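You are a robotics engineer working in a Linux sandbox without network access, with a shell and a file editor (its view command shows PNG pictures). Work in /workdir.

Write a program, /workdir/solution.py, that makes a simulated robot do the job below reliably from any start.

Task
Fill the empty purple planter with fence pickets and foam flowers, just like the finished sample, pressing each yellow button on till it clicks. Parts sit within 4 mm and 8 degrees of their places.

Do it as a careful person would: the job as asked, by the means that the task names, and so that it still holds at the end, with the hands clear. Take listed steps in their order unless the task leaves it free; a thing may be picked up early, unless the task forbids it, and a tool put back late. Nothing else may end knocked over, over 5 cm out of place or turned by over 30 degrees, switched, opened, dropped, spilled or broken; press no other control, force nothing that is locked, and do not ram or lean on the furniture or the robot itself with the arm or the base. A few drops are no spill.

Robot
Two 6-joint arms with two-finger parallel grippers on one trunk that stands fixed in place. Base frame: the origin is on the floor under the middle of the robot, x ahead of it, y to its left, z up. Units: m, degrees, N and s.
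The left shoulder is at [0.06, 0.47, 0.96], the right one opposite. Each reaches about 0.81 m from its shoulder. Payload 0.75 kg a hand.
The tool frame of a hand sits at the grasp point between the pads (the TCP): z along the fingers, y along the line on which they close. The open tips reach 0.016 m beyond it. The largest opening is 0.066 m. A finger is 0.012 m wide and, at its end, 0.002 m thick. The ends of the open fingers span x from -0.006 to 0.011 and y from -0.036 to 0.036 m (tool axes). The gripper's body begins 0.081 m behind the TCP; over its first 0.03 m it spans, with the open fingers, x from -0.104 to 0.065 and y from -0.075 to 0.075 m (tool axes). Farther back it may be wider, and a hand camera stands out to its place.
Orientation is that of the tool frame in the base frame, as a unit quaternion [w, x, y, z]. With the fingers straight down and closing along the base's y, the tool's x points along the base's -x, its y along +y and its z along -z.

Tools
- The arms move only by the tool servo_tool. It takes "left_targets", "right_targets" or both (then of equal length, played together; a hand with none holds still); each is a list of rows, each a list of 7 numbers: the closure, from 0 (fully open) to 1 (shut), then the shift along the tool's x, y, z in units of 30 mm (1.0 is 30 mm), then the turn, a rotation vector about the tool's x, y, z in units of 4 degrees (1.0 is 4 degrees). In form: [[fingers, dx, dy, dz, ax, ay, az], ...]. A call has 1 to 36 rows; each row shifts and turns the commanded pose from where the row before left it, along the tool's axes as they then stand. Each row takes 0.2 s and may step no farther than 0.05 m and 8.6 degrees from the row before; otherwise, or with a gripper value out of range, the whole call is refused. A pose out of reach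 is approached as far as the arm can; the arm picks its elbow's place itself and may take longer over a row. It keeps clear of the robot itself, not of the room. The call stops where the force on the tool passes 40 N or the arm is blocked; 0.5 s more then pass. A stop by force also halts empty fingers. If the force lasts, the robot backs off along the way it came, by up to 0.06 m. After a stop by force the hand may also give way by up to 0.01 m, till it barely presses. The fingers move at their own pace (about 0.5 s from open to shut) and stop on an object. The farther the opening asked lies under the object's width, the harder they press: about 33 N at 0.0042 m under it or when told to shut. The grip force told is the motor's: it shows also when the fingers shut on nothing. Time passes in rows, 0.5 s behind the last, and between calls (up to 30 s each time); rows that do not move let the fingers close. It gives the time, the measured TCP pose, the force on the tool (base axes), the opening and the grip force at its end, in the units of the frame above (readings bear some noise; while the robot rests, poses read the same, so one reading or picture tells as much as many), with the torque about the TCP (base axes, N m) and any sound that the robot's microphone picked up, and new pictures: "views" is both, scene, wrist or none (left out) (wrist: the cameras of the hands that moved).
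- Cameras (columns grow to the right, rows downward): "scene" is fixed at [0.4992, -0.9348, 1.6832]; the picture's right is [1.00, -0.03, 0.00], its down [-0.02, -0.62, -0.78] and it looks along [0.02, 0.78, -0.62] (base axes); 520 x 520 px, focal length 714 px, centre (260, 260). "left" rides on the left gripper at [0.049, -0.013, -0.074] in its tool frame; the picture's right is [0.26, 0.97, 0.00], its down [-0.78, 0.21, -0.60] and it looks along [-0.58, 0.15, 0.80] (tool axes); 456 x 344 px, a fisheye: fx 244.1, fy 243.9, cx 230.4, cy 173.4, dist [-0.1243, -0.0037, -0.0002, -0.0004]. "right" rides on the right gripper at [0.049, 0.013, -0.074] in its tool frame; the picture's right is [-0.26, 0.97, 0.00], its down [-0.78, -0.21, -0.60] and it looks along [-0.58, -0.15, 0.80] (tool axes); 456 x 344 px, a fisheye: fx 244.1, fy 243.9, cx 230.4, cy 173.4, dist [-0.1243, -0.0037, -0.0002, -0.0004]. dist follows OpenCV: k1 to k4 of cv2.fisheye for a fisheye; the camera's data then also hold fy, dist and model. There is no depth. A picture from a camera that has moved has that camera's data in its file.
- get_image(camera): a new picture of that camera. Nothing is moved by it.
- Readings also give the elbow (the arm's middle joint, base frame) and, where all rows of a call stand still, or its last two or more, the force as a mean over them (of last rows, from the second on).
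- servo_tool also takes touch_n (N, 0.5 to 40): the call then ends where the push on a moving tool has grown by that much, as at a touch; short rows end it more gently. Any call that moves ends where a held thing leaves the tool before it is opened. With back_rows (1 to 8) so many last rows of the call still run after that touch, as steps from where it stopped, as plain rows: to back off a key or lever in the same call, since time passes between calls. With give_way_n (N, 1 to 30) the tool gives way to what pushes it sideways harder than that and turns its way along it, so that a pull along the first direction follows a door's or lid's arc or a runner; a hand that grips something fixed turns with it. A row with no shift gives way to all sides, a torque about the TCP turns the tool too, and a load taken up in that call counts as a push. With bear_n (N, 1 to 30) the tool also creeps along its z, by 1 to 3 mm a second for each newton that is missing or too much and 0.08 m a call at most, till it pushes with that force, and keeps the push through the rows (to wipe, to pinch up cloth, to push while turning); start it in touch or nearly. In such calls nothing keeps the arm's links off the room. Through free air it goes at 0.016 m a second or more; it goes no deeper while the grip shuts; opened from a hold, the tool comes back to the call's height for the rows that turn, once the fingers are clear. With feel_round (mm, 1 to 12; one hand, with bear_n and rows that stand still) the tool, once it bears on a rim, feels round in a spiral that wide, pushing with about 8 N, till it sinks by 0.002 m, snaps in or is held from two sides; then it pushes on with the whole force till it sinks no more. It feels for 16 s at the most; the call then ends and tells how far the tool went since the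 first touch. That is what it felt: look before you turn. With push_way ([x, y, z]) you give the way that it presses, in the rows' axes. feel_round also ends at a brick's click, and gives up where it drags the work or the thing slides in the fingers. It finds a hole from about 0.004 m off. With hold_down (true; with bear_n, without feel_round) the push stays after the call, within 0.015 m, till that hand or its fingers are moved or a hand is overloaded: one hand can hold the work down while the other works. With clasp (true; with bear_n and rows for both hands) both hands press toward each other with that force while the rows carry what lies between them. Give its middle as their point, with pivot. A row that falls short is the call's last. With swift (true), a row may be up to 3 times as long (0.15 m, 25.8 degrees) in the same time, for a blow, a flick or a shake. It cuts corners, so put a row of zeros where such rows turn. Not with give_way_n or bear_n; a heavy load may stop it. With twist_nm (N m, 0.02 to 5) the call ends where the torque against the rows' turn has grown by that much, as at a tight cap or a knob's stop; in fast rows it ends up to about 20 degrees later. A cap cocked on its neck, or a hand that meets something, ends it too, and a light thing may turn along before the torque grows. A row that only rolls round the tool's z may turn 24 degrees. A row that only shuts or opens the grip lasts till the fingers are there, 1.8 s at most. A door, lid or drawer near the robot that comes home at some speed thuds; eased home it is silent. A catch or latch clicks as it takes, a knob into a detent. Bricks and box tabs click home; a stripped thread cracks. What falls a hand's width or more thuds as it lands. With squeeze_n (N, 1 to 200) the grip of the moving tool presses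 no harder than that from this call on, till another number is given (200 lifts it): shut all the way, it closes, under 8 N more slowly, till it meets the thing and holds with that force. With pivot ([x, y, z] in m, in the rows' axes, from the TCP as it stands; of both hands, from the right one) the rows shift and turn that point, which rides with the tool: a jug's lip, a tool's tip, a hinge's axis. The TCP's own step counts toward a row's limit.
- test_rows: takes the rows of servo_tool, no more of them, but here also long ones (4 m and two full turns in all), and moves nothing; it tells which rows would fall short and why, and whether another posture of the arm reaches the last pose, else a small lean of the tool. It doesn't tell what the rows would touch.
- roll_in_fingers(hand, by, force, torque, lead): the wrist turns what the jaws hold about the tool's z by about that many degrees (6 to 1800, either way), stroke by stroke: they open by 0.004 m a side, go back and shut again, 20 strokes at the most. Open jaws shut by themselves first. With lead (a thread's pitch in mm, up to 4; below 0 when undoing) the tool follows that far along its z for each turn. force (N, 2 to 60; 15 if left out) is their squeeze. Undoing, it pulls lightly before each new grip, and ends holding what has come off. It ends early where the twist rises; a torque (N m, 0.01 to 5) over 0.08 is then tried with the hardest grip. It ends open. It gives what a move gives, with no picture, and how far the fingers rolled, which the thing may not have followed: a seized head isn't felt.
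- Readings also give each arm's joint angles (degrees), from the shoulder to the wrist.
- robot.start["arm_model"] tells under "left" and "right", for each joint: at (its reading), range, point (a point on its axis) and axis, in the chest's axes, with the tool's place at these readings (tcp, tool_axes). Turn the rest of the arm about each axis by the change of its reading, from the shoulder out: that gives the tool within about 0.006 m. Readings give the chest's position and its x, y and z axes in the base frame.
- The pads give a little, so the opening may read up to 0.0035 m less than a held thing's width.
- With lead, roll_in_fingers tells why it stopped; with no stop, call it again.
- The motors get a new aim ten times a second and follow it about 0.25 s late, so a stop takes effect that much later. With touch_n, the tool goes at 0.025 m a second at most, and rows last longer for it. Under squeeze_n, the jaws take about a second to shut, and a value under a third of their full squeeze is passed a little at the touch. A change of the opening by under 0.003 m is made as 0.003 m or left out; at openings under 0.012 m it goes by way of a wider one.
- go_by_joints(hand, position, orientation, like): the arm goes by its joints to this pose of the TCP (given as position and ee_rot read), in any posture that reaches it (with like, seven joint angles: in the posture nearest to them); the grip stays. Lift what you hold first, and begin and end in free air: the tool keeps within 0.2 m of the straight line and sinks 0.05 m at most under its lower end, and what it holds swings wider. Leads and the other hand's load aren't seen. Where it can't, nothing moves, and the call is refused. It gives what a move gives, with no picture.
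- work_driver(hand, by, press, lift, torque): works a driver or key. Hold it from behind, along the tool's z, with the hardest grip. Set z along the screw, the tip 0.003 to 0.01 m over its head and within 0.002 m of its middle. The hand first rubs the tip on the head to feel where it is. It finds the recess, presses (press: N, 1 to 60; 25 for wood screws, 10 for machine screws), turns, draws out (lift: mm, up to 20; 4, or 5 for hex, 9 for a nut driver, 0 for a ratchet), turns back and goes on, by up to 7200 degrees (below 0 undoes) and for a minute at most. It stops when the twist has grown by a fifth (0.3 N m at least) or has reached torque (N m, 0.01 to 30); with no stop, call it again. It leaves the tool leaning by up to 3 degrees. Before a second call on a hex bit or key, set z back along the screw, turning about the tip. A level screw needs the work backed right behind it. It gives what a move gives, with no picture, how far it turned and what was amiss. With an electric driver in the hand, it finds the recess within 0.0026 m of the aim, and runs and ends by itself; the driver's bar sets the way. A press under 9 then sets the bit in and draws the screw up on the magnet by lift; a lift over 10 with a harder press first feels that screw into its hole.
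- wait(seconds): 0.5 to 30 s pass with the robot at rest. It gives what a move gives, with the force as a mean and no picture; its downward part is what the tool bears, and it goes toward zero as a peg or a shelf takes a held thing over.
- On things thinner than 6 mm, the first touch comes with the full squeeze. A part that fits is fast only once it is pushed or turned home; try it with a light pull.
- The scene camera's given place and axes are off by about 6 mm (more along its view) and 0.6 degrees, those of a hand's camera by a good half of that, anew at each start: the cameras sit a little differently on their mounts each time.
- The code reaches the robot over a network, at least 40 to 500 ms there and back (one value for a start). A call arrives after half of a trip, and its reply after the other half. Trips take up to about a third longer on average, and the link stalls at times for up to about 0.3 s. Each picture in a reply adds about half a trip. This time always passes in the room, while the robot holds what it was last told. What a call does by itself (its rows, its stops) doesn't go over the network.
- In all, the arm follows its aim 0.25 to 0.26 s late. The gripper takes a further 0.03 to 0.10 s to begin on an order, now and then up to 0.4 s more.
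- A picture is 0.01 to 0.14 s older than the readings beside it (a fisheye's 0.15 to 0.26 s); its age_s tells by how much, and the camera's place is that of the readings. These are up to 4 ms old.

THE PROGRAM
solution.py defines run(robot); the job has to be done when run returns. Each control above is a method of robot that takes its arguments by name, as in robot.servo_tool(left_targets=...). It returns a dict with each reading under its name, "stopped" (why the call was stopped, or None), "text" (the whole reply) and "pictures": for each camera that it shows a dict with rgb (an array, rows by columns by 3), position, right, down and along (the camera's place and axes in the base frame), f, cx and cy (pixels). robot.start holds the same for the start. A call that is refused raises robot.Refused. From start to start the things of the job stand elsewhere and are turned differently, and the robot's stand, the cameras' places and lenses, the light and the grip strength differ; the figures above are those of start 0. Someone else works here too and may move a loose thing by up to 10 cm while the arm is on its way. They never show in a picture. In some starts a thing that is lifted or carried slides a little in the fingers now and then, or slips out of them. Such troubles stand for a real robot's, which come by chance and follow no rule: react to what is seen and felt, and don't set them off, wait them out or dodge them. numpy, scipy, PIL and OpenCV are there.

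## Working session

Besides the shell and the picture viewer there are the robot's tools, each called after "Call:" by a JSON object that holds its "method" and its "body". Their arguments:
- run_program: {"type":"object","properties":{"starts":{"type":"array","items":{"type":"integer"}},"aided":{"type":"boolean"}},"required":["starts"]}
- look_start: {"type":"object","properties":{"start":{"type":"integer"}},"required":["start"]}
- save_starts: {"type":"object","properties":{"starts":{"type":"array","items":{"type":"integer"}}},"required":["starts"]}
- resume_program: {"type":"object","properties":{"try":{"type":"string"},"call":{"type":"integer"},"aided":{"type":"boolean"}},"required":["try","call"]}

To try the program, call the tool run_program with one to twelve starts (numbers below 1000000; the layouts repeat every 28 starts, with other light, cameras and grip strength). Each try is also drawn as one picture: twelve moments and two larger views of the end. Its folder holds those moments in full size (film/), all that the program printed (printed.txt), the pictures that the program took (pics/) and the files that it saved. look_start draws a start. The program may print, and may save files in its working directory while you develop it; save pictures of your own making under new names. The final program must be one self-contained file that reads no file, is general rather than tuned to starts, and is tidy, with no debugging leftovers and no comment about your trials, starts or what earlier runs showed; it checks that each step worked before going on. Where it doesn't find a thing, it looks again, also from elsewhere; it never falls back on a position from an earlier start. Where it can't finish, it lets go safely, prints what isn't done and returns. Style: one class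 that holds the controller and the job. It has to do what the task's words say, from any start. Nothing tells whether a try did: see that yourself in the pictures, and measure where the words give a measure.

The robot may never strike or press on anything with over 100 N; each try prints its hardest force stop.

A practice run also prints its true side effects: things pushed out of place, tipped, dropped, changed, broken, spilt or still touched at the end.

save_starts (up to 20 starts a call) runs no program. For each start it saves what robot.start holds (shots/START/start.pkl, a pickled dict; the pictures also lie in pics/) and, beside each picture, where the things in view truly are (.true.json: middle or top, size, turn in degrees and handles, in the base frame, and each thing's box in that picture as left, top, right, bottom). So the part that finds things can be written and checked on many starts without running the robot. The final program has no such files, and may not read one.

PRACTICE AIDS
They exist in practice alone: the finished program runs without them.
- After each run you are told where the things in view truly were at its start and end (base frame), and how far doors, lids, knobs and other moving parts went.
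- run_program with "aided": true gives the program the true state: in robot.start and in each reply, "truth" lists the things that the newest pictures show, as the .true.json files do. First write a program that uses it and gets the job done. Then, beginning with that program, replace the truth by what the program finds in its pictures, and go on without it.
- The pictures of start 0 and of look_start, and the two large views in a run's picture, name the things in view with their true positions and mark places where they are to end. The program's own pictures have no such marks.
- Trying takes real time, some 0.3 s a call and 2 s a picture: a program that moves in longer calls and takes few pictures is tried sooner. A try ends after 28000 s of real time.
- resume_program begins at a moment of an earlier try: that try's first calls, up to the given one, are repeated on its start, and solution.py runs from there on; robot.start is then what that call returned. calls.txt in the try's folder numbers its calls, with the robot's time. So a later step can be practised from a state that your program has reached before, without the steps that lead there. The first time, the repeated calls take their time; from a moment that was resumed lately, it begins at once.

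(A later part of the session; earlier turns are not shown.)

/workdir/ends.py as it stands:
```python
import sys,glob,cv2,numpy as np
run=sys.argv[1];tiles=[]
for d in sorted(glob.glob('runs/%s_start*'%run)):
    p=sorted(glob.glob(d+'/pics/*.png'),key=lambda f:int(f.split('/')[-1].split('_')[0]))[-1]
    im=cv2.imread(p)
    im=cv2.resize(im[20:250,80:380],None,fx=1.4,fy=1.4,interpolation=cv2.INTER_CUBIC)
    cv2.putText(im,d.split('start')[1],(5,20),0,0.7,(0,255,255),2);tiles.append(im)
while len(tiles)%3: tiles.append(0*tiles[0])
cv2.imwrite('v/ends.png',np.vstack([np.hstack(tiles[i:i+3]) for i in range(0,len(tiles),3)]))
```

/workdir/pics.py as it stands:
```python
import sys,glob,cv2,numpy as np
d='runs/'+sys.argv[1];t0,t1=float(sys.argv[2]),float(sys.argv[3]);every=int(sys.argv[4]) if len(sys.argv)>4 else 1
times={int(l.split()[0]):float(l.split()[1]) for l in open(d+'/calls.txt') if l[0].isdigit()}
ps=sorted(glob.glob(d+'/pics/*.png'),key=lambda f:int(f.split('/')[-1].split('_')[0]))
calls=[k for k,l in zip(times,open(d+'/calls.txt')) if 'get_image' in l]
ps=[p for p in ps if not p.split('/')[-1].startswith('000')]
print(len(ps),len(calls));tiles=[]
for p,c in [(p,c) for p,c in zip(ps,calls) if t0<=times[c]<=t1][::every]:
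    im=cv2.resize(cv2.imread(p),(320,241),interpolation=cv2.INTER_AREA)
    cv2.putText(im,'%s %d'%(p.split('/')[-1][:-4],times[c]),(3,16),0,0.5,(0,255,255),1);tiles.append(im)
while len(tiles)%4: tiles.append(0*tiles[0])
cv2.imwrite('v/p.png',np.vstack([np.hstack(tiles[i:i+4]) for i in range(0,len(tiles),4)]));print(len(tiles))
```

View /workdir/v/p.png

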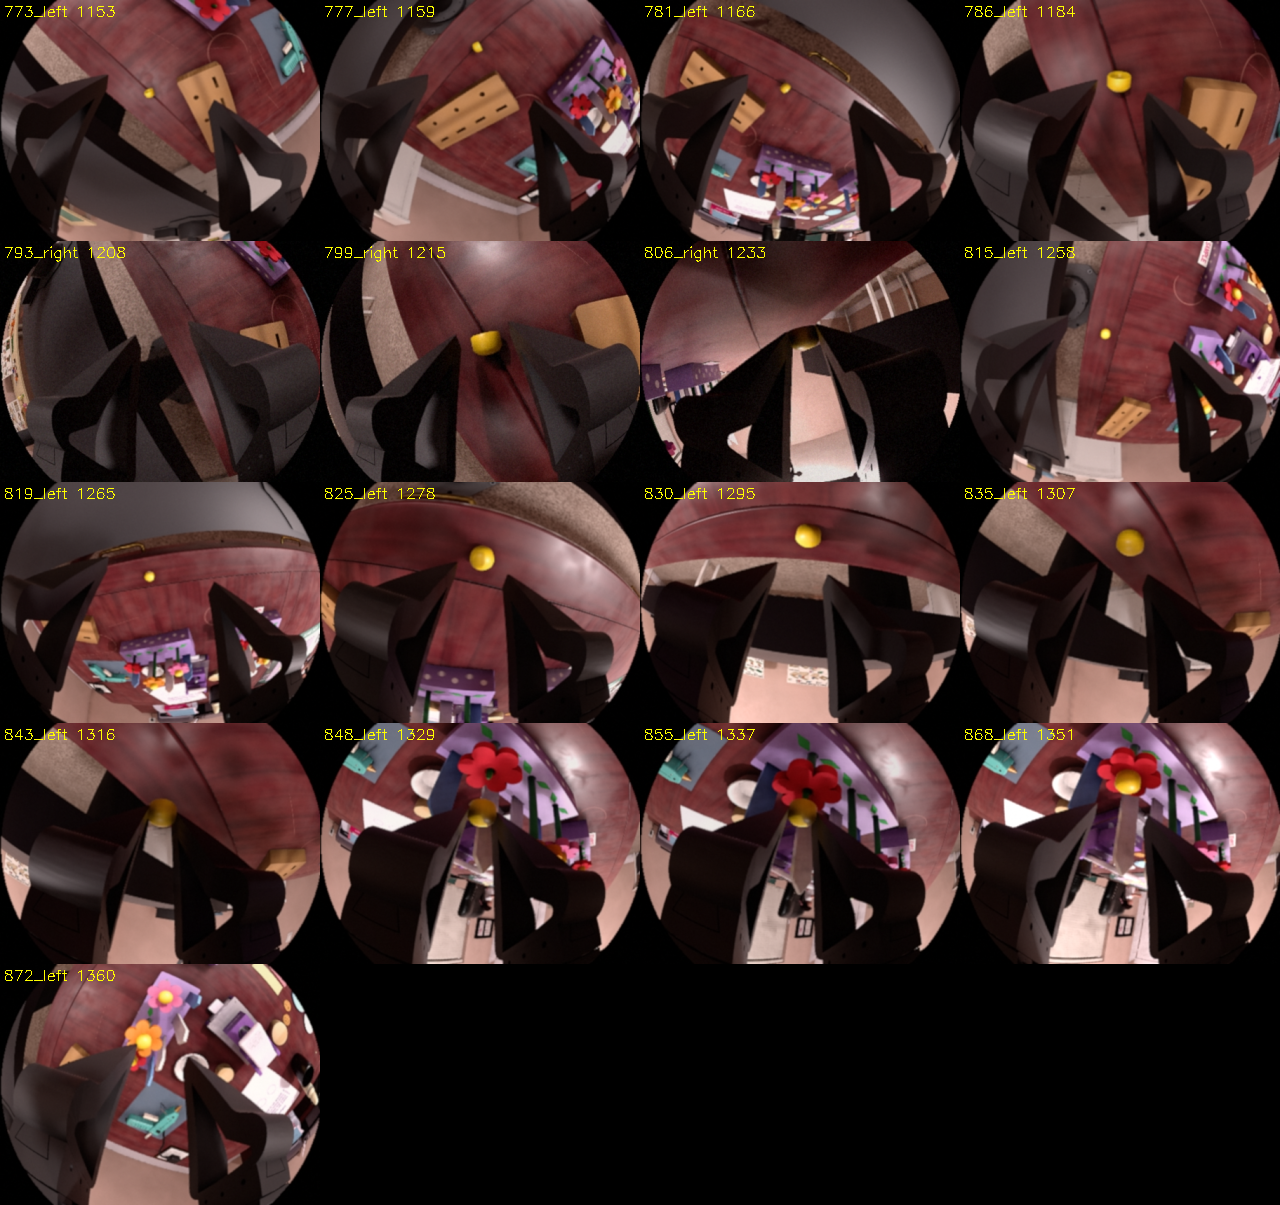

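```bash
cd /workdir && python3 pics.py 043_start1003 960 1150 2; cp v/p.png v/p1.png; python3 - <<'EOF'
import glob
for s in (1002,1007):
    d='/workdir/runs/043_start%d'%s
    L=[l.split() for l in open(d+'/calls.txt')]
    t=[float(l[1]) for l in L if l[3]=='get_image']
    idx=[int(l[0]) for l in L if l[3]=='get_image']
    # five looks in a row, each after a single move, mark a search
    print(s,[round(t[i]) for i in range(len(t)-4) if idx[i+4]-idx[i]<=9 and t[i]>120])
EOF
```

```text
213 213
12
1002 [581, 587, 663, 726, 787, 843, 899, 903, 910, 914, 918, 955, 1026, 1119, 1178, 1183, 1244]
1007 [185, 255, 682, 735, 806, 865, 911, 915, 974, 1044, 1098, 1104, 1175, 1179]
```

View /workdir/v/p1.png

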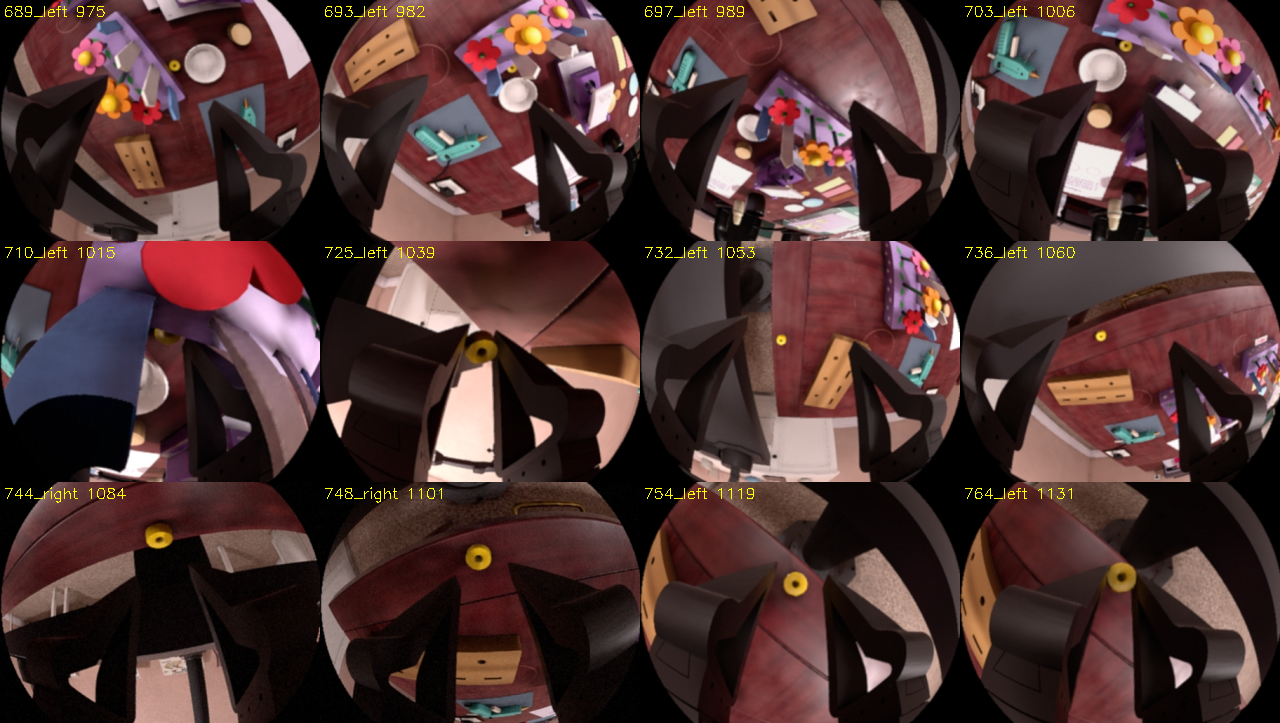

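```bash
cd /workdir && python3 pics.py 043_start1003 925 976 1; cp v/p.png v/p1.png; python3 pics.py 043_start1002 868 915 1; cp v/p.png v/p2.png;  python3 pics.py 043_start1007 885 935 1; cp v/p.png v/p3.png; python3 -c "
import cv2,numpy as np
cv2.imwrite('v/p.png',np.vstack([np.vstack([cv2.imread('v/p%d.png'%i),np.full((6,1280,3),255,np.uint8)]) for i in (1,2,3)]))"
```

```text
213 213
8
178 178
8
183 183
12
```

View /workdir/v/p.png

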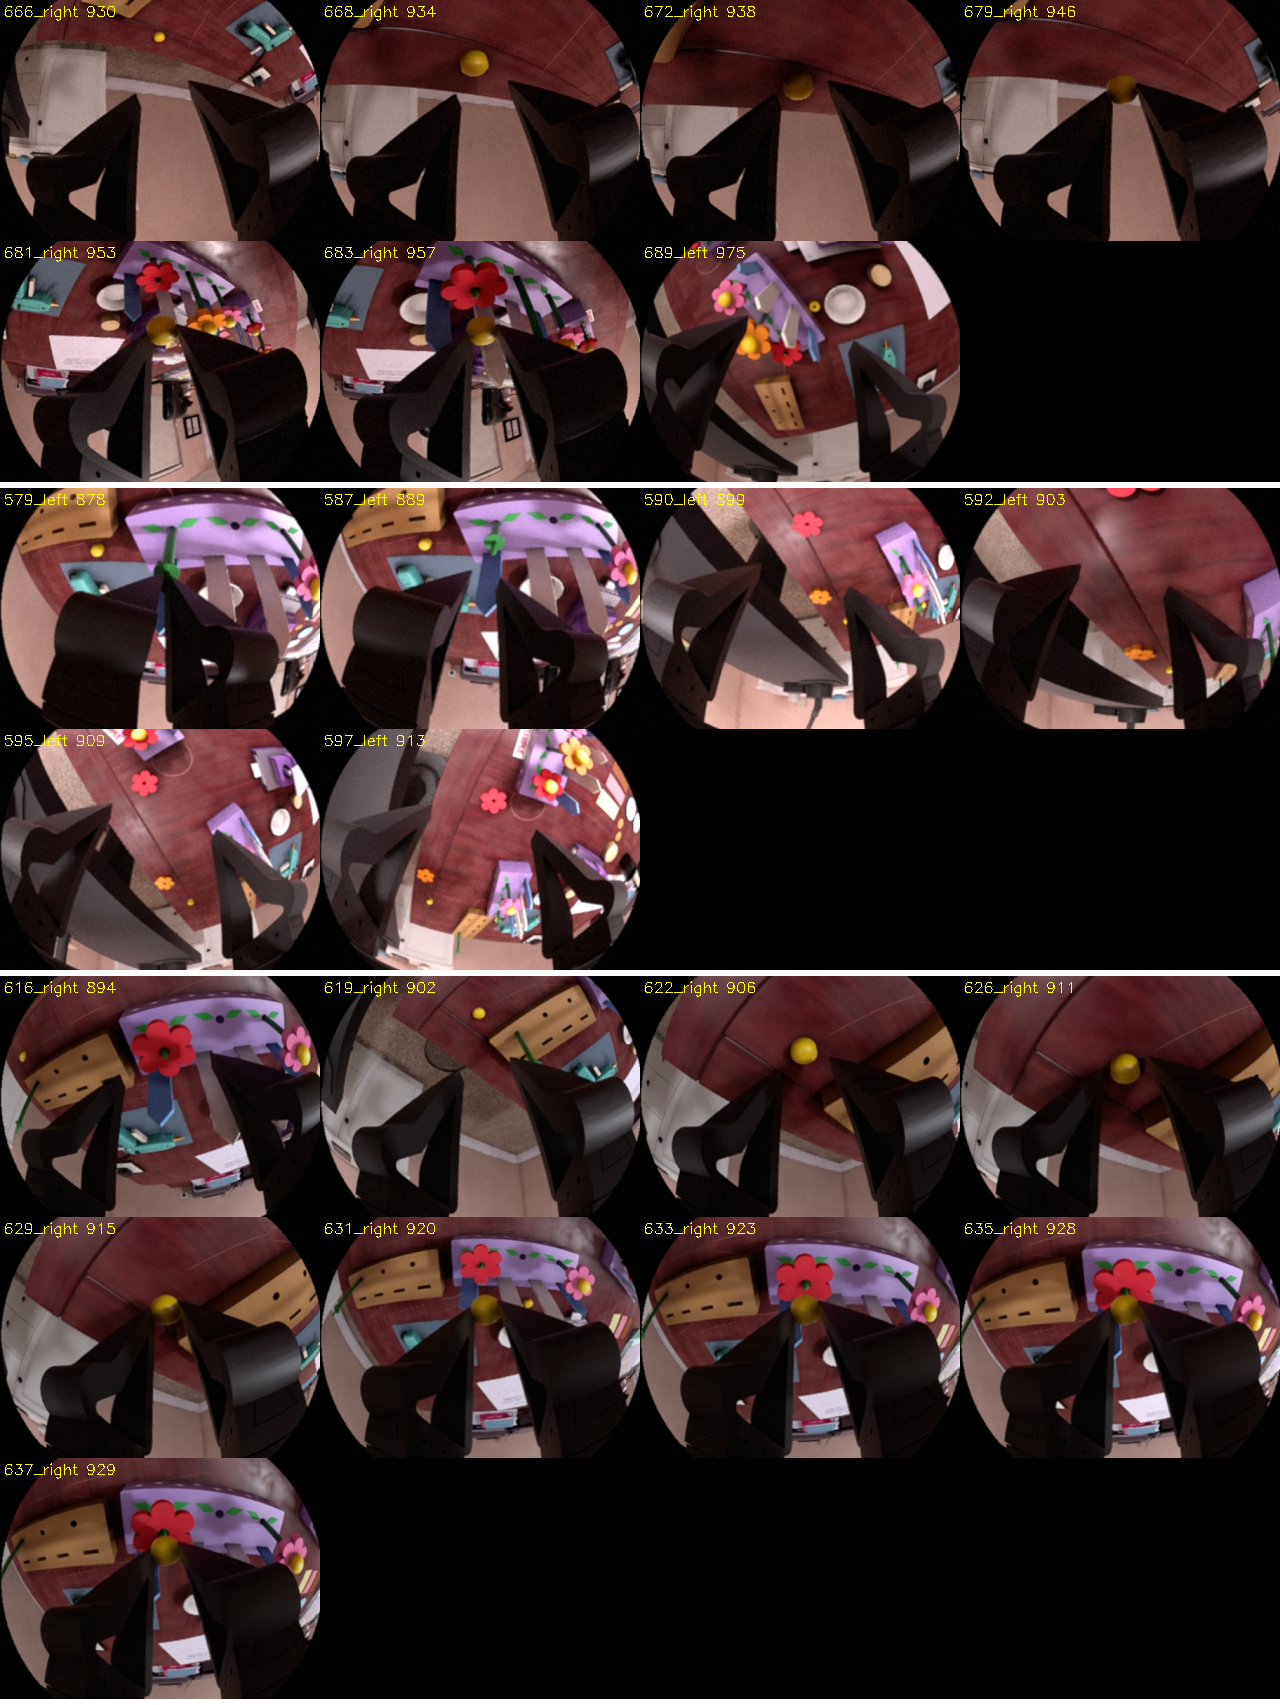

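```bash
cd /workdir && python3 pics.py 043_start1007 1085 1180 1
```

```text
183 183
16
```

View /workdir/v/p.png

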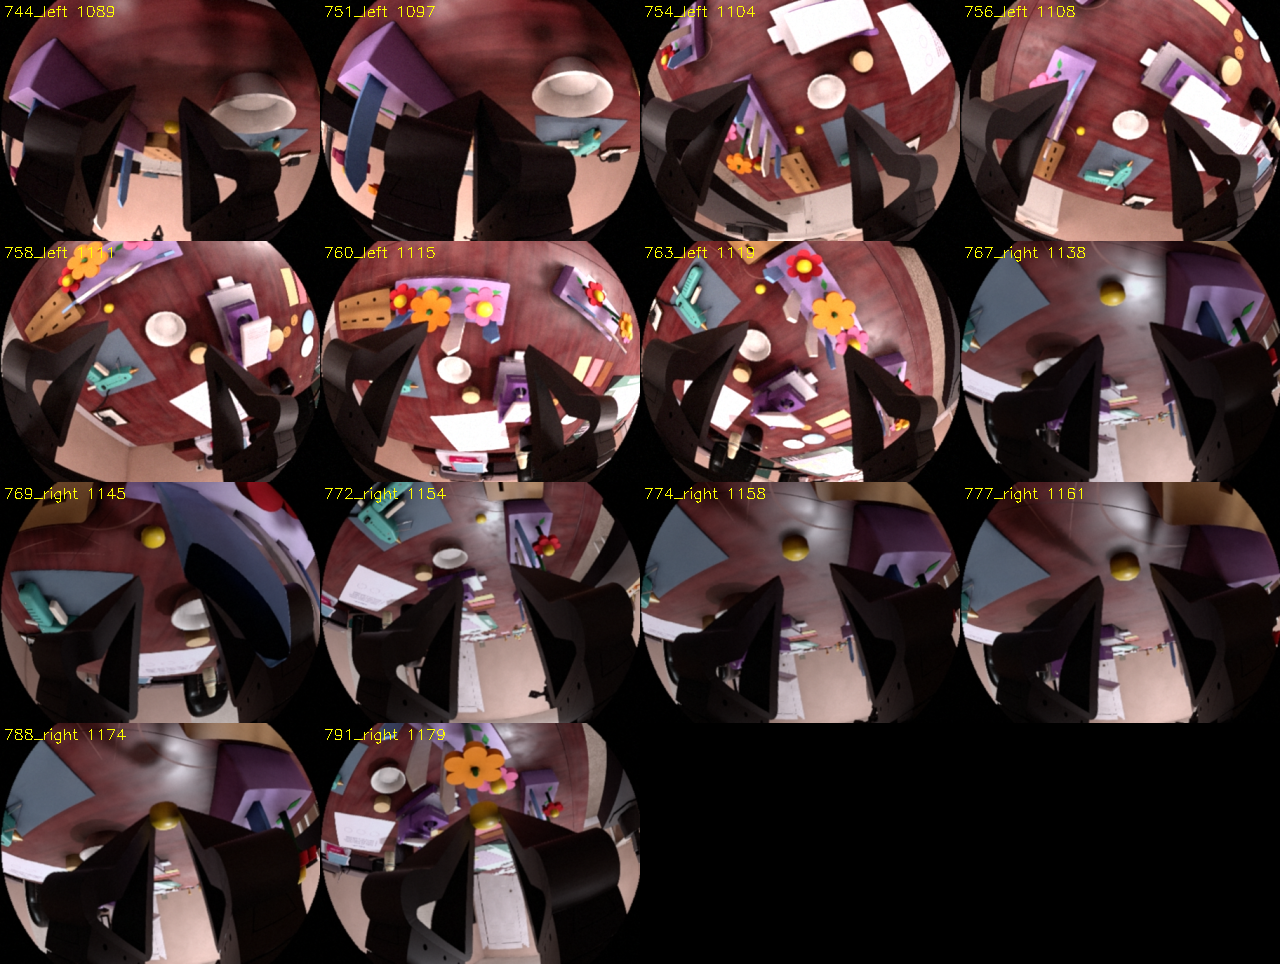

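```bash
cd /workdir; cmp solution.py final_043.py && echo same
```

```text
same
```

Call:
{"method": "run_program", "body": {"starts": [1012,1013,1014,1015,1016,1017,1018,1019], "aided": false}}

```text
start 1012: the program ran to its end; ended at 978 s after 747 calls; force stops 0; side effects: none; picture: runs/044_start1012/film.png
truly, at the start (base frame, m): doll planter middle [0.386, 0.08, 0.778], turned -95.0 degrees; short fence picket middle [0.481, -0.157, 0.816], turned -83.0 degrees; tall fence picket middle [0.485, -0.202, 0.828], turned -83.0 degrees; tall fence picket middle [0.469, -0.068, 0.828], turned -83.0 degrees; short fence picket middle [0.475, -0.113, 0.816], turned -83.0 degrees; medium flower stem middle [0.439, -0.14, 0.81], turned -83.0 degrees; foam blossom middle [0.281, 0.08, 0.764], turned 162.0 degrees; tall flower stem middle [0.446, -0.194, 0.823], turned -83.0 degrees; foam blossom middle [0.438, 0.245, 0.764], turned 155.0 degrees; short flower stem middle [0.433, -0.085, 0.799], turned -83.0 degrees; foam blossom middle [0.239, 0.204, 0.764], turned 71.0 degrees; flower button middle [0.311, -0.043, 0.766], turned -44.0 degrees; flower button middle [0.499, 0.181, 0.766], turned 103.0 degrees; flower button middle [0.371, -0.066, 0.766], turned 89.0 degrees; stick holder middle [0.461, -0.137, 0.771], turned -83.0 degrees; glue gun trigger middle [0.594, -0.063, 0.775], slid to -0.0 (shut 0.0, open 0.01)
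truly, at the end (base frame, m): doll planter middle [0.386, 0.08, 0.778], turned -95.0 degrees; short fence picket middle [0.405, 0.011, 0.822], turned -95.0 degrees; tall fence picket middle [0.41, 0.101, 0.834], turned -95.0 degrees; tall fence picket middle [0.41, 0.056, 0.834], turned -95.0 degrees; short fence picket middle [0.416, 0.146, 0.822], turned -95.0 degrees; foam blossom middle [0.378, 0.135, 0.856], turned -155.0 degrees; tall flower stem middle [0.374, 0.082, 0.832], turned -33.0 degrees; foam blossom middle [0.375, 0.082, 0.881], turned -155.0 degrees; short flower stem middle [0.369, 0.026, 0.808], turned -108.0 degrees; foam blossom middle [0.369, 0.026, 0.834], turned -91.0 degrees; flower button middle [0.378, 0.136, 0.866], turned -120.0 degrees; flower button middle [0.374, 0.082, 0.891], turned -8.0 degrees; flower button middle [0.369, 0.026, 0.844], turned 74.0 degrees; sample planter middle [0.437, 0.4, 0.829], turned -97.0 degrees; foam strip middle [0.583, 0.52, 0.761], turned -95.0 degrees; foam strip middle [0.579, 0.465, 0.761], turned -91.0 degrees
truly, parts that move: glue gun trigger slides from 0 (shut) to 10 (open) mm: -0 at the start, -0 to -0 on the way, -0 at the end; punch lever turns from 0 (shut) to 20 (open) degrees: -0 at the start, -0 to -0 on the way, -0 at the end; punch catch drawer slides from 0 (shut) to 62 (open) mm: 0 at the start, 0 to 0 on the way, 0 at the end; punch ram slides from 0 (shut) to 22 (open) mm: 22 at the start, 22 to 22 on the way, 22 at the end; glue gun switch slides from 0 (shut) to 9 (open) mm: 0 at the start, 0 to 0 on the way, 0 at the end; right desk drawer slides from 0 (shut) to 320 (open) mm: 0 at the start, 0 to 0 on the way, 0 at the end

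start 1013: the program ran to its end; ended at 954 s after 719 calls; force stops 0; side effects: none; picture: runs/044_start1013/film.png
truly, at the start (base frame, m): doll planter middle [0.455, 0.091, 0.778], turned -79.0 degrees; short fence picket middle [0.472, -0.154, 0.816], turned -84.0 degrees; tall fence picket middle [0.476, -0.198, 0.828], turned -84.0 degrees; tall fence picket middle [0.463, -0.064, 0.828], turned -84.0 degrees; short fence picket middle [0.468, -0.109, 0.816], turned -84.0 degrees; medium flower stem middle [0.432, -0.135, 0.81], turned -84.0 degrees; foam blossom middle [0.357, -0.077, 0.764], turned 126.0 degrees; tall flower stem middle [0.437, -0.19, 0.823], turned -84.0 degrees; foam blossom middle [0.298, 0.172, 0.764], turned -95.0 degrees; short flower stem middle [0.426, -0.08, 0.799], turned -84.0 degrees; foam blossom middle [0.309, 0.054, 0.764], turned 48.0 degrees; flower button middle [0.326, -0.213, 0.766], turned -28.0 degrees; flower button middle [0.271, -0.097, 0.766], turned 149.0 degrees; flower button middle [0.374, 0.131, 0.766], turned 155.0 degrees; punch lever middle [0.617, 0.235, 0.847], turned to -0.0 degrees (shut 0.0, open 20.0); sample planter middle [0.365, 0.381, 0.829], turned -104.0 degrees
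truly, at the end (base frame, m): doll planter middle [0.454, 0.091, 0.778], turned -78.0 degrees; short fence picket middle [0.492, 0.03, 0.822], turned -78.0 degrees; tall fence picket middle [0.473, 0.118, 0.834], turned -78.0 degrees; tall fence picket middle [0.483, 0.074, 0.834], turned -78.0 degrees; short fence picket middle [0.464, 0.163, 0.822], turned -78.0 degrees; medium flower stem middle [0.431, 0.142, 0.819], turned -34.0 degrees; foam blossom middle [0.431, 0.142, 0.856], turned -139.0 degrees; tall flower stem middle [0.442, 0.089, 0.832], turned -18.0 degrees; foam blossom middle [0.442, 0.089, 0.881], turned -18.0 degrees; short flower stem middle [0.454, 0.035, 0.808], turned -63.0 degrees; foam blossom middle [0.453, 0.035, 0.834], turned -79.0 degrees; flower button middle [0.454, 0.035, 0.844], turned 58.0 degrees; flower button middle [0.442, 0.089, 0.891], turned -141.0 degrees; flower button middle [0.431, 0.142, 0.866], turned 107.0 degrees; sample planter middle [0.365, 0.381, 0.829], turned -104.0 degrees; foam strip middle [0.583, 0.52, 0.761], turned -95.0 degrees
truly, parts that move: punch lever turns from 0 (shut) to 20 (open) degrees: -0 at the start, -0 to -0 on the way, -0 at the end; glue gun trigger slides from 0 (shut) to 10 (open) mm: -0 at the start, -0 to -0 on the way, -0 at the end; punch catch drawer slides from 0 (shut) to 62 (open) mm: 0 at the start, 0 to 0 on the way, 0 at the end; punch ram slides from 0 (shut) to 22 (open) mm: 22 at the start, 22 to 22 on the way, 22 at the end

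start 1014: the program ran to its end; ended at 1215 s after 1001 calls; force stops 0; side effects: none; picture: runs/044_start1014/film.png
truly, at the start (base frame, m): doll planter middle [0.495, 0.176, 0.778], turned 91.0 degrees; short fence picket middle [0.526, -0.114, 0.816], turned -95.0 degrees; tall fence picket middle [0.521, -0.158, 0.828], turned -95.0 degrees; tall fence picket middle [0.532, -0.024, 0.828], turned -95.0 degrees; short fence picket middle [0.529, -0.069, 0.816], turned -95.0 degrees; medium flower stem middle [0.489, -0.088, 0.81], turned -95.0 degrees; foam blossom middle [0.415, -0.086, 0.764], turned -176.0 degrees; tall flower stem middle [0.484, -0.143, 0.823], turned -95.0 degrees; foam blossom middle [0.328, 0.319, 0.764], turned -89.0 degrees; short flower stem middle [0.493, -0.033, 0.799], turned -95.0 degrees; foam blossom middle [0.374, 0.145, 0.764], turned -44.0 degrees; flower button middle [0.319, 0.041, 0.766], turned 50.0 degrees; flower button middle [0.418, 0.19, 0.766], turned 72.0 degrees; flower button middle [0.337, -0.048, 0.766], turned -168.0 degrees; stick holder middle [0.511, -0.09, 0.771], turned -95.0 degrees; sample planter middle [0.441, 0.409, 0.829], turned -99.0 degrees
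truly, at the end (base frame, m): doll planter middle [0.494, 0.177, 0.778], turned 92.0 degrees; short fence picket middle [0.468, 0.243, 0.822], turned -88.0 degrees; tall fence picket middle [0.468, 0.153, 0.834], turned -88.0 degrees; tall fence picket middle [0.472, 0.199, 0.834], turned -88.0 degrees; short fence picket middle [0.472, 0.108, 0.822], turned -88.0 degrees; medium flower stem middle [0.508, 0.122, 0.819], turned -118.0 degrees; foam blossom middle [0.509, 0.122, 0.856], turned -148.0 degrees; tall flower stem middle [0.505, 0.177, 0.832], turned -34.0 degrees; foam blossom middle [0.506, 0.177, 0.881], turned -35.0 degrees; foam blossom middle [0.505, 0.231, 0.834], turned 32.0 degrees; flower button middle [0.504, 0.231, 0.844], turned 113.0 degrees; flower button middle [0.506, 0.177, 0.891], turned 48.0 degrees; flower button middle [0.508, 0.122, 0.866], turned -123.0 degrees; sample planter middle [0.441, 0.409, 0.829], turned -99.0 degrees; foam strip middle [0.629, 0.515, 0.761], turned -91.0 degrees; foam strip middle [0.633, 0.57, 0.761], turned -95.0 degrees
truly, parts that move: punch lever turns from 0 (shut) to 20 (open) degrees: -0 at the start, -0 to -0 on the way, -0 at the end; glue gun trigger slides from 0 (shut) to 10 (open) mm: -0 at the start, -0 to -0 on the way, -0 at the end; punch ram slides from 0 (shut) to 22 (open) mm: 22 at the start, 22 to 22 on the way, 22 at the end; punch catch drawer slides from 0 (shut) to 62 (open) mm: 0 at the start, 0 to 0 on the way, 0 at the end; right desk drawer slides from 0 (shut) to 320 (open) mm: 0 at the start, 0 to 0 on the way, 0 at the end
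Setback: the button doesn't go on.

start 1015: the program ran to its end; ended at 1144 s after 792 calls; force stops 0; side effects: none; picture: runs/044_start1015/film.png
truly, at the start (base frame, m): doll planter middle [0.476, 0.083, 0.778], turned -96.0 degrees; short fence picket middle [0.485, -0.18, 0.816], turned -89.0 degrees; tall fence picket middle [0.485, -0.225, 0.828], turned -89.0 degrees; tall fence picket middle [0.483, -0.09, 0.828], turned -89.0 degrees; short fence picket middle [0.484, -0.135, 0.816], turned -89.0 degrees; medium flower stem middle [0.446, -0.158, 0.81], turned -89.0 degrees; foam blossom middle [0.366, -0.035, 0.764], turned 55.0 degrees; tall flower stem middle [0.447, -0.213, 0.823], turned -89.0 degrees; foam blossom middle [0.381, 0.149, 0.764], turned 179.0 degrees; short flower stem middle [0.445, -0.103, 0.799], turned -89.0 degrees; foam blossom middle [0.307, 0.2, 0.764], turned 112.0 degrees; flower button middle [0.304, 0.066, 0.766], turned 142.0 degrees; flower button middle [0.372, -0.12, 0.766], turned 124.0 degrees; flower button middle [0.359, -0.208, 0.766], turned 86.0 degrees; glue dish middle [0.57, 0.105, 0.771], turned -90.0 degrees; punch lever middle [0.617, 0.235, 0.847], turned to -0.0 degrees (shut 0.0, open 20.0)
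truly, at the end (base frame, m): doll planter middle [0.476, 0.083, 0.778], turned -96.0 degrees; short fence picket middle [0.493, 0.013, 0.822], turned -96.0 degrees; tall fence picket middle [0.498, 0.058, 0.834], turned -96.0 degrees; tall fence picket middle [0.5, 0.103, 0.834], turned -96.0 degrees; short fence picket middle [0.508, 0.148, 0.822], turned -96.0 degrees; medium flower stem middle [0.469, 0.139, 0.819], turned -37.0 degrees; foam blossom middle [0.468, 0.139, 0.856], turned 82.0 degrees; tall flower stem middle [0.464, 0.084, 0.832], turned -21.0 degrees; foam blossom middle [0.463, 0.084, 0.881], turned 144.0 degrees; short flower stem middle [0.458, 0.029, 0.809], turned -63.0 degrees; foam blossom middle [0.458, 0.029, 0.834], turned -96.0 degrees; flower button middle [0.469, 0.139, 0.866], turned -162.0 degrees; flower button middle [0.464, 0.084, 0.891], turned 134.0 degrees; flower button middle [0.458, 0.029, 0.844], turned 20.0 degrees; sample planter middle [0.399, 0.385, 0.829], turned -73.0 degrees; foam strip middle [0.579, 0.465, 0.761], turned -91.0 degrees
truly, parts that move: punch lever turns from 0 (shut) to 20 (open) degrees: -0 at the start, -0 to -0 on the way, -0 at the end; glue gun trigger slides from 0 (shut) to 10 (open) mm: -0 at the start, -0 to -0 on the way, -0 at the end; punch ram slides from 0 (shut) to 22 (open) mm: 22 at the start, 22 to 22 on the way, 22 at the end; punch catch drawer slides from 0 (shut) to 62 (open) mm: 0 at the start, 0 to 0 on the way, 0 at the end; glue gun switch slides from 0 (shut) to 9 (open) mm: 0 at the start, 0 to 0 on the way, 0 at the end

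start 1016: the program ran to its end; ended at 1129 s after 842 calls; force stops 0; side effects: none; picture: runs/044_start1016/film.png
truly, at the start (base frame, m): doll planter middle [0.453, 0.09, 0.778], turned -96.0 degrees; short fence picket middle [0.488, -0.153, 0.816], turned -90.0 degrees; tall fence picket middle [0.487, -0.198, 0.828], turned -90.0 degrees; tall fence picket middle [0.487, -0.063, 0.828], turned -90.0 degrees; short fence picket middle [0.488, -0.108, 0.816], turned -90.0 degrees; medium flower stem middle [0.449, -0.131, 0.81], turned -90.0 degrees; foam blossom middle [0.383, -0.064, 0.764], turned 137.0 degrees; tall flower stem middle [0.449, -0.186, 0.823], turned -90.0 degrees; foam blossom middle [0.287, 0.085, 0.764], turned -50.0 degrees; short flower stem middle [0.449, -0.076, 0.799], turned -90.0 degrees; foam blossom middle [0.289, 0.239, 0.764], turned 29.0 degrees; flower button middle [0.289, 0.01, 0.766], turned -51.0 degrees; flower button middle [0.284, -0.132, 0.766], turned -155.0 degrees; flower button middle [0.294, -0.035, 0.766], turned 147.0 degrees; sample planter middle [0.405, 0.299, 0.829], turned -76.0 degrees; glue dish middle [0.57, 0.105, 0.771], turned -90.0 degrees
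truly, at the end (base frame, m): doll planter middle [0.453, 0.09, 0.778], turned -96.0 degrees; short fence picket middle [0.484, 0.155, 0.822], turned -96.0 degrees; tall fence picket middle [0.479, 0.11, 0.834], turned -96.0 degrees; tall fence picket middle [0.474, 0.065, 0.834], turned -96.0 degrees; short fence picket middle [0.47, 0.021, 0.822], turned -96.0 degrees; medium flower stem middle [0.447, 0.146, 0.819], turned -23.0 degrees; foam blossom middle [0.448, 0.146, 0.856], turned 145.0 degrees; tall flower stem middle [0.441, 0.091, 0.832], turned -21.0 degrees; foam blossom middle [0.441, 0.091, 0.881], turned -37.0 degrees; short flower stem middle [0.435, 0.037, 0.808], turned -61.0 degrees; foam blossom middle [0.435, 0.037, 0.834], turned -36.0 degrees; flower button middle [0.441, 0.091, 0.891], turned -60.0 degrees; flower button middle [0.435, 0.037, 0.844], turned 122.0 degrees; flower button middle [0.447, 0.146, 0.866], turned 168.0 degrees; sample planter middle [0.405, 0.299, 0.829], turned -76.0 degrees; foam strip middle [0.579, 0.465, 0.761], turned -91.0 degrees
truly, parts that move: glue gun trigger slides from 0 (shut) to 10 (open) mm: -0 at the start, -0 to -0 on the way, -0 at the end; punch lever turns from 0 (shut) to 20 (open) degrees: -0 at the start, -0 to -0 on the way, -0 at the end; punch ram slides from 0 (shut) to 22 (open) mm: 22 at the start, 22 to 22 on the way, 22 at the end; punch catch drawer slides from 0 (shut) to 62 (open) mm: 0 at the start, 0 to 0 on the way, 0 at the end; right desk drawer slides from 0 (shut) to 320 (open) mm: 0 at the start, 0 to 0 on the way, 0 at the end
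Setback: the fingers don't get to the short picket.
Setback: the red blossom is not where it should be.
Setback: the pink blossom is not where it should be.

start 1017: the program ran to its end; ended at 989 s after 774 calls; force stops 0; side effects: none; picture: runs/044_start1017/film.png
truly, at the start (base frame, m): doll planter middle [0.451, 0.14, 0.778], turned 88.0 degrees; short fence picket middle [0.452, -0.153, 0.816], turned -77.0 degrees; tall fence picket middle [0.462, -0.197, 0.828], turned -77.0 degrees; tall fence picket middle [0.431, -0.065, 0.828], turned -77.0 degrees; short fence picket middle [0.442, -0.109, 0.816], turned -77.0 degrees; medium flower stem middle [0.409, -0.14, 0.81], turned -77.0 degrees; foam blossom middle [0.271, 0.111, 0.764], turned -47.0 degrees; tall flower stem middle [0.422, -0.193, 0.823], turned -77.0 degrees; foam blossom middle [0.344, 0.152, 0.764], turned -43.0 degrees; short flower stem middle [0.397, -0.086, 0.799], turned -77.0 degrees; foam blossom middle [0.281, 0.293, 0.764], turned -149.0 degrees; flower button middle [0.336, 0.011, 0.766], turned -43.0 degrees; flower button middle [0.301, -0.085, 0.766], turned 43.0 degrees; flower button middle [0.333, -0.174, 0.766], turned -33.0 degrees; stick holder middle [0.431, -0.135, 0.771], turned -77.0 degrees; sample planter middle [0.417, 0.381, 0.829], turned -107.0 degrees
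truly, at the end (base frame, m): doll planter middle [0.451, 0.14, 0.778], turned 88.0 degrees; short fence picket middle [0.425, 0.074, 0.822], turned -92.0 degrees; tall fence picket middle [0.426, 0.119, 0.834], turned -92.0 degrees; tall fence picket middle [0.428, 0.164, 0.834], turned -93.0 degrees; short fence picket middle [0.431, 0.208, 0.822], turned -92.0 degrees; medium flower stem middle [0.461, 0.085, 0.819], turned -17.0 degrees; foam blossom middle [0.461, 0.084, 0.856], turned -91.0 degrees; tall flower stem middle [0.463, 0.14, 0.832], turned -16.0 degrees; foam blossom middle [0.462, 0.14, 0.881], turned 90.0 degrees; short flower stem middle [0.465, 0.194, 0.808], turned -33.0 degrees; foam blossom middle [0.465, 0.195, 0.834], turned -152.0 degrees; flower button middle [0.465, 0.194, 0.844], turned 17.0 degrees; flower button middle [0.463, 0.14, 0.891], turned 60.0 degrees; flower button middle [0.461, 0.085, 0.866], turned -124.0 degrees; sample planter middle [0.417, 0.381, 0.829], turned -107.0 degrees; foam strip middle [0.583, 0.52, 0.761], turned -95.0 degrees
truly, parts that move: glue gun trigger slides from 0 (shut) to 10 (open) mm: -0 at the start, -0 to -0 on the way, -0 at the end; punch lever turns from 0 (shut) to 20 (open) degrees: -0 at the start, -0 to -0 on the way, -0 at the end; punch ram slides from 0 (shut) to 22 (open) mm: 22 at the start, 22 to 22 on the way, 22 at the end; punch catch drawer slides from 0 (shut) to 62 (open) mm: 0 at the start, 0 to 0 on the way, 0 at the end; right desk drawer slides from 0 (shut) to 320 (open) mm: 0 at the start, 0 to 0 on the way, 0 at the end

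start 1018: the program ran to its end; ended at 1202 s after 833 calls; force stops 0; side effects: none; picture: runs/044_start1018/film.png
truly, at the start (base frame, m): doll planter middle [0.473, 0.145, 0.778], turned 74.0 degrees; short fence picket middle [0.49, -0.123, 0.816], turned -109.0 degrees; tall fence picket middle [0.475, -0.166, 0.828], turned -109.0 degrees; tall fence picket middle [0.518, -0.038, 0.828], turned -109.0 degrees; short fence picket middle [0.505, -0.081, 0.816], turned -109.0 degrees; medium flower stem middle [0.461, -0.09, 0.81], turned -109.0 degrees; foam blossom middle [0.347, -0.109, 0.764], turned -91.0 degrees; tall flower stem middle [0.443, -0.142, 0.823], turned -109.0 degrees; foam blossom middle [0.353, 0.164, 0.764], turned -11.0 degrees; short flower stem middle [0.478, -0.038, 0.799], turned -109.0 degrees; foam blossom middle [0.343, 0.295, 0.764], turned -20.0 degrees; flower button middle [0.386, -0.033, 0.766], turned -19.0 degrees; flower button middle [0.32, 0.057, 0.766], turned -18.0 degrees; flower button middle [0.364, 0.041, 0.766], turned 119.0 degrees; stick holder middle [0.481, -0.097, 0.771], turned -109.0 degrees; sample planter middle [0.455, 0.399, 0.829], turned -73.0 degrees
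truly, at the end (base frame, m): doll planter middle [0.473, 0.145, 0.778], turned 74.0 degrees; short fence picket middle [0.431, 0.087, 0.822], turned -106.0 degrees; tall fence picket middle [0.441, 0.13, 0.834], turned -106.0 degrees; tall fence picket middle [0.458, 0.172, 0.834], turned -106.0 degrees; short fence picket middle [0.468, 0.216, 0.822], turned -106.0 degrees; medium flower stem middle [0.47, 0.088, 0.819], turned -139.0 degrees; foam blossom middle [0.469, 0.088, 0.856], turned -45.0 degrees; tall flower stem middle [0.485, 0.141, 0.832], turned -53.0 degrees; foam blossom middle [0.485, 0.141, 0.881], turned 73.0 degrees; foam blossom middle [0.5, 0.194, 0.834], turned -45.0 degrees; flower button middle [0.47, 0.088, 0.866], turned 23.0 degrees; flower button middle [0.5, 0.194, 0.844], turned 41.0 degrees; flower button middle [0.485, 0.141, 0.891], turned -169.0 degrees; sample planter middle [0.455, 0.399, 0.829], turned -73.0 degrees; foam strip middle [0.629, 0.515, 0.761], turned -91.0 degrees; foam strip middle [0.633, 0.57, 0.761], turned -95.0 degrees
truly, parts that move: glue gun trigger slides from 0 (shut) to 10 (open) mm: -0 at the start, -0 to -0 on the way, -0 at the end; punch lever turns from 0 (shut) to 20 (open) degrees: -0 at the start, -0 to -0 on the way, -0 at the end; punch ram slides from 0 (shut) to 22 (open) mm: 22 at the start, 22 to 22 on the way, 22 at the end; punch catch drawer slides from 0 (shut) to 62 (open) mm: 0 at the start, 0 to 0 on the way, 0 at the end; right desk drawer slides from 0 (shut) to 320 (open) mm: 0 at the start, 0 to 0 on the way, 0 at the end
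Setback: the red blossom is not where it should be.

start 1019: the program ran to its end; ended at 903 s after 631 calls; force stops 0; side effects: none; picture: runs/044_start1019/film.png
truly, at the start (base frame, m): doll planter middle [0.449, 0.119, 0.778], turned -86.0 degrees; short fence picket middle [0.464, -0.125, 0.816], turned -95.0 degrees; tall fence picket middle [0.459, -0.17, 0.828], turned -95.0 degrees; tall fence picket middle [0.471, -0.035, 0.828], turned -95.0 degrees; short fence picket middle [0.468, -0.08, 0.816], turned -95.0 degrees; medium flower stem middle [0.427, -0.099, 0.81], turned -95.0 degrees; foam blossom middle [0.32, -0.128, 0.764], turned -135.0 degrees; tall flower stem middle [0.423, -0.154, 0.823], turned -95.0 degrees; foam blossom middle [0.329, 0.168, 0.764], turned -26.0 degrees; short flower stem middle [0.432, -0.044, 0.799], turned -95.0 degrees; foam blossom middle [0.393, 0.259, 0.764], turned 155.0 degrees; flower button middle [0.308, 0.038, 0.766], turned -41.0 degrees; flower button middle [0.343, 0.082, 0.766], turned 43.0 degrees; flower button middle [0.273, -0.016, 0.766], turned 93.0 degrees; stick holder middle [0.449, -0.101, 0.771], turned -95.0 degrees; glue gun trigger middle [0.594, -0.063, 0.775], slid to -0.0 (shut 0.0, open 0.01)
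truly, at the end (base frame, m): doll planter middle [0.449, 0.119, 0.778], turned -86.0 degrees; short fence picket middle [0.477, 0.053, 0.822], turned -86.0 degrees; tall fence picket middle [0.469, 0.143, 0.834], turned -86.0 degrees; tall fence picket middle [0.472, 0.097, 0.834], turned -86.0 degrees; short fence picket middle [0.469, 0.188, 0.822], turned -86.0 degrees; medium flower stem middle [0.432, 0.174, 0.82], turned -13.0 degrees; foam blossom middle [0.431, 0.176, 0.856], turned -85.0 degrees; tall flower stem middle [0.436, 0.118, 0.832], turned -26.0 degrees; foam blossom middle [0.436, 0.117, 0.881], turned 93.0 degrees; short flower stem middle [0.44, 0.063, 0.808], turned -41.0 degrees; foam blossom middle [0.439, 0.064, 0.834], turned 154.0 degrees; flower button middle [0.44, 0.063, 0.844], turned -141.0 degrees; flower button middle [0.431, 0.176, 0.866], turned 65.0 degrees; flower button middle [0.436, 0.117, 0.891], turned 52.0 degrees; sample planter middle [0.392, 0.407, 0.829], turned -94.0 degrees; foam strip middle [0.583, 0.52, 0.761], turned -95.0 degrees
truly, parts that move: glue gun trigger slides from 0 (shut) to 10 (open) mm: -0 at the start, -0 to -0 on the way, -0 at the end; punch lever turns from 0 (shut) to 20 (open) degrees: -0 at the start, -0 to -0 on the way, -0 at the end; punch ram slides from 0 (shut) to 22 (open) mm: 22 at the start, 22 to 22 on the way, 22 at the end; punch catch drawer slides from 0 (shut) to 62 (open) mm: 0 at the start, 0 to 0 on the way, 0 at the end; right desk drawer slides from 0 (shut) to 320 (open) mm: 0 at the start, 0 to 0 on the way, 0 at the end
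```

```bash
cd /workdir; python3 - <<'EOF'
for s in (1014,1016,1018):
    d='/workdir/runs/044_start%d'%s
    L=[l.split() for l in open(d+'/calls.txt')]
    t=[float(l[1]) for l in L if l[3]=='get_image']
    idx=[int(l[0]) for l in L if l[3]=='get_image']
    print(s,[round(t[i]) for i in range(len(t)-3) if idx[i+3]-idx[i]<=6 and t[i]>120 and min(t[i+k+1]-t[i+k] for k in range(3))>2.8])
EOF
```

```text
1014 [984, 989]
1016 [717, 722, 727, 778]
1018 [377, 380, 992, 1108]
```

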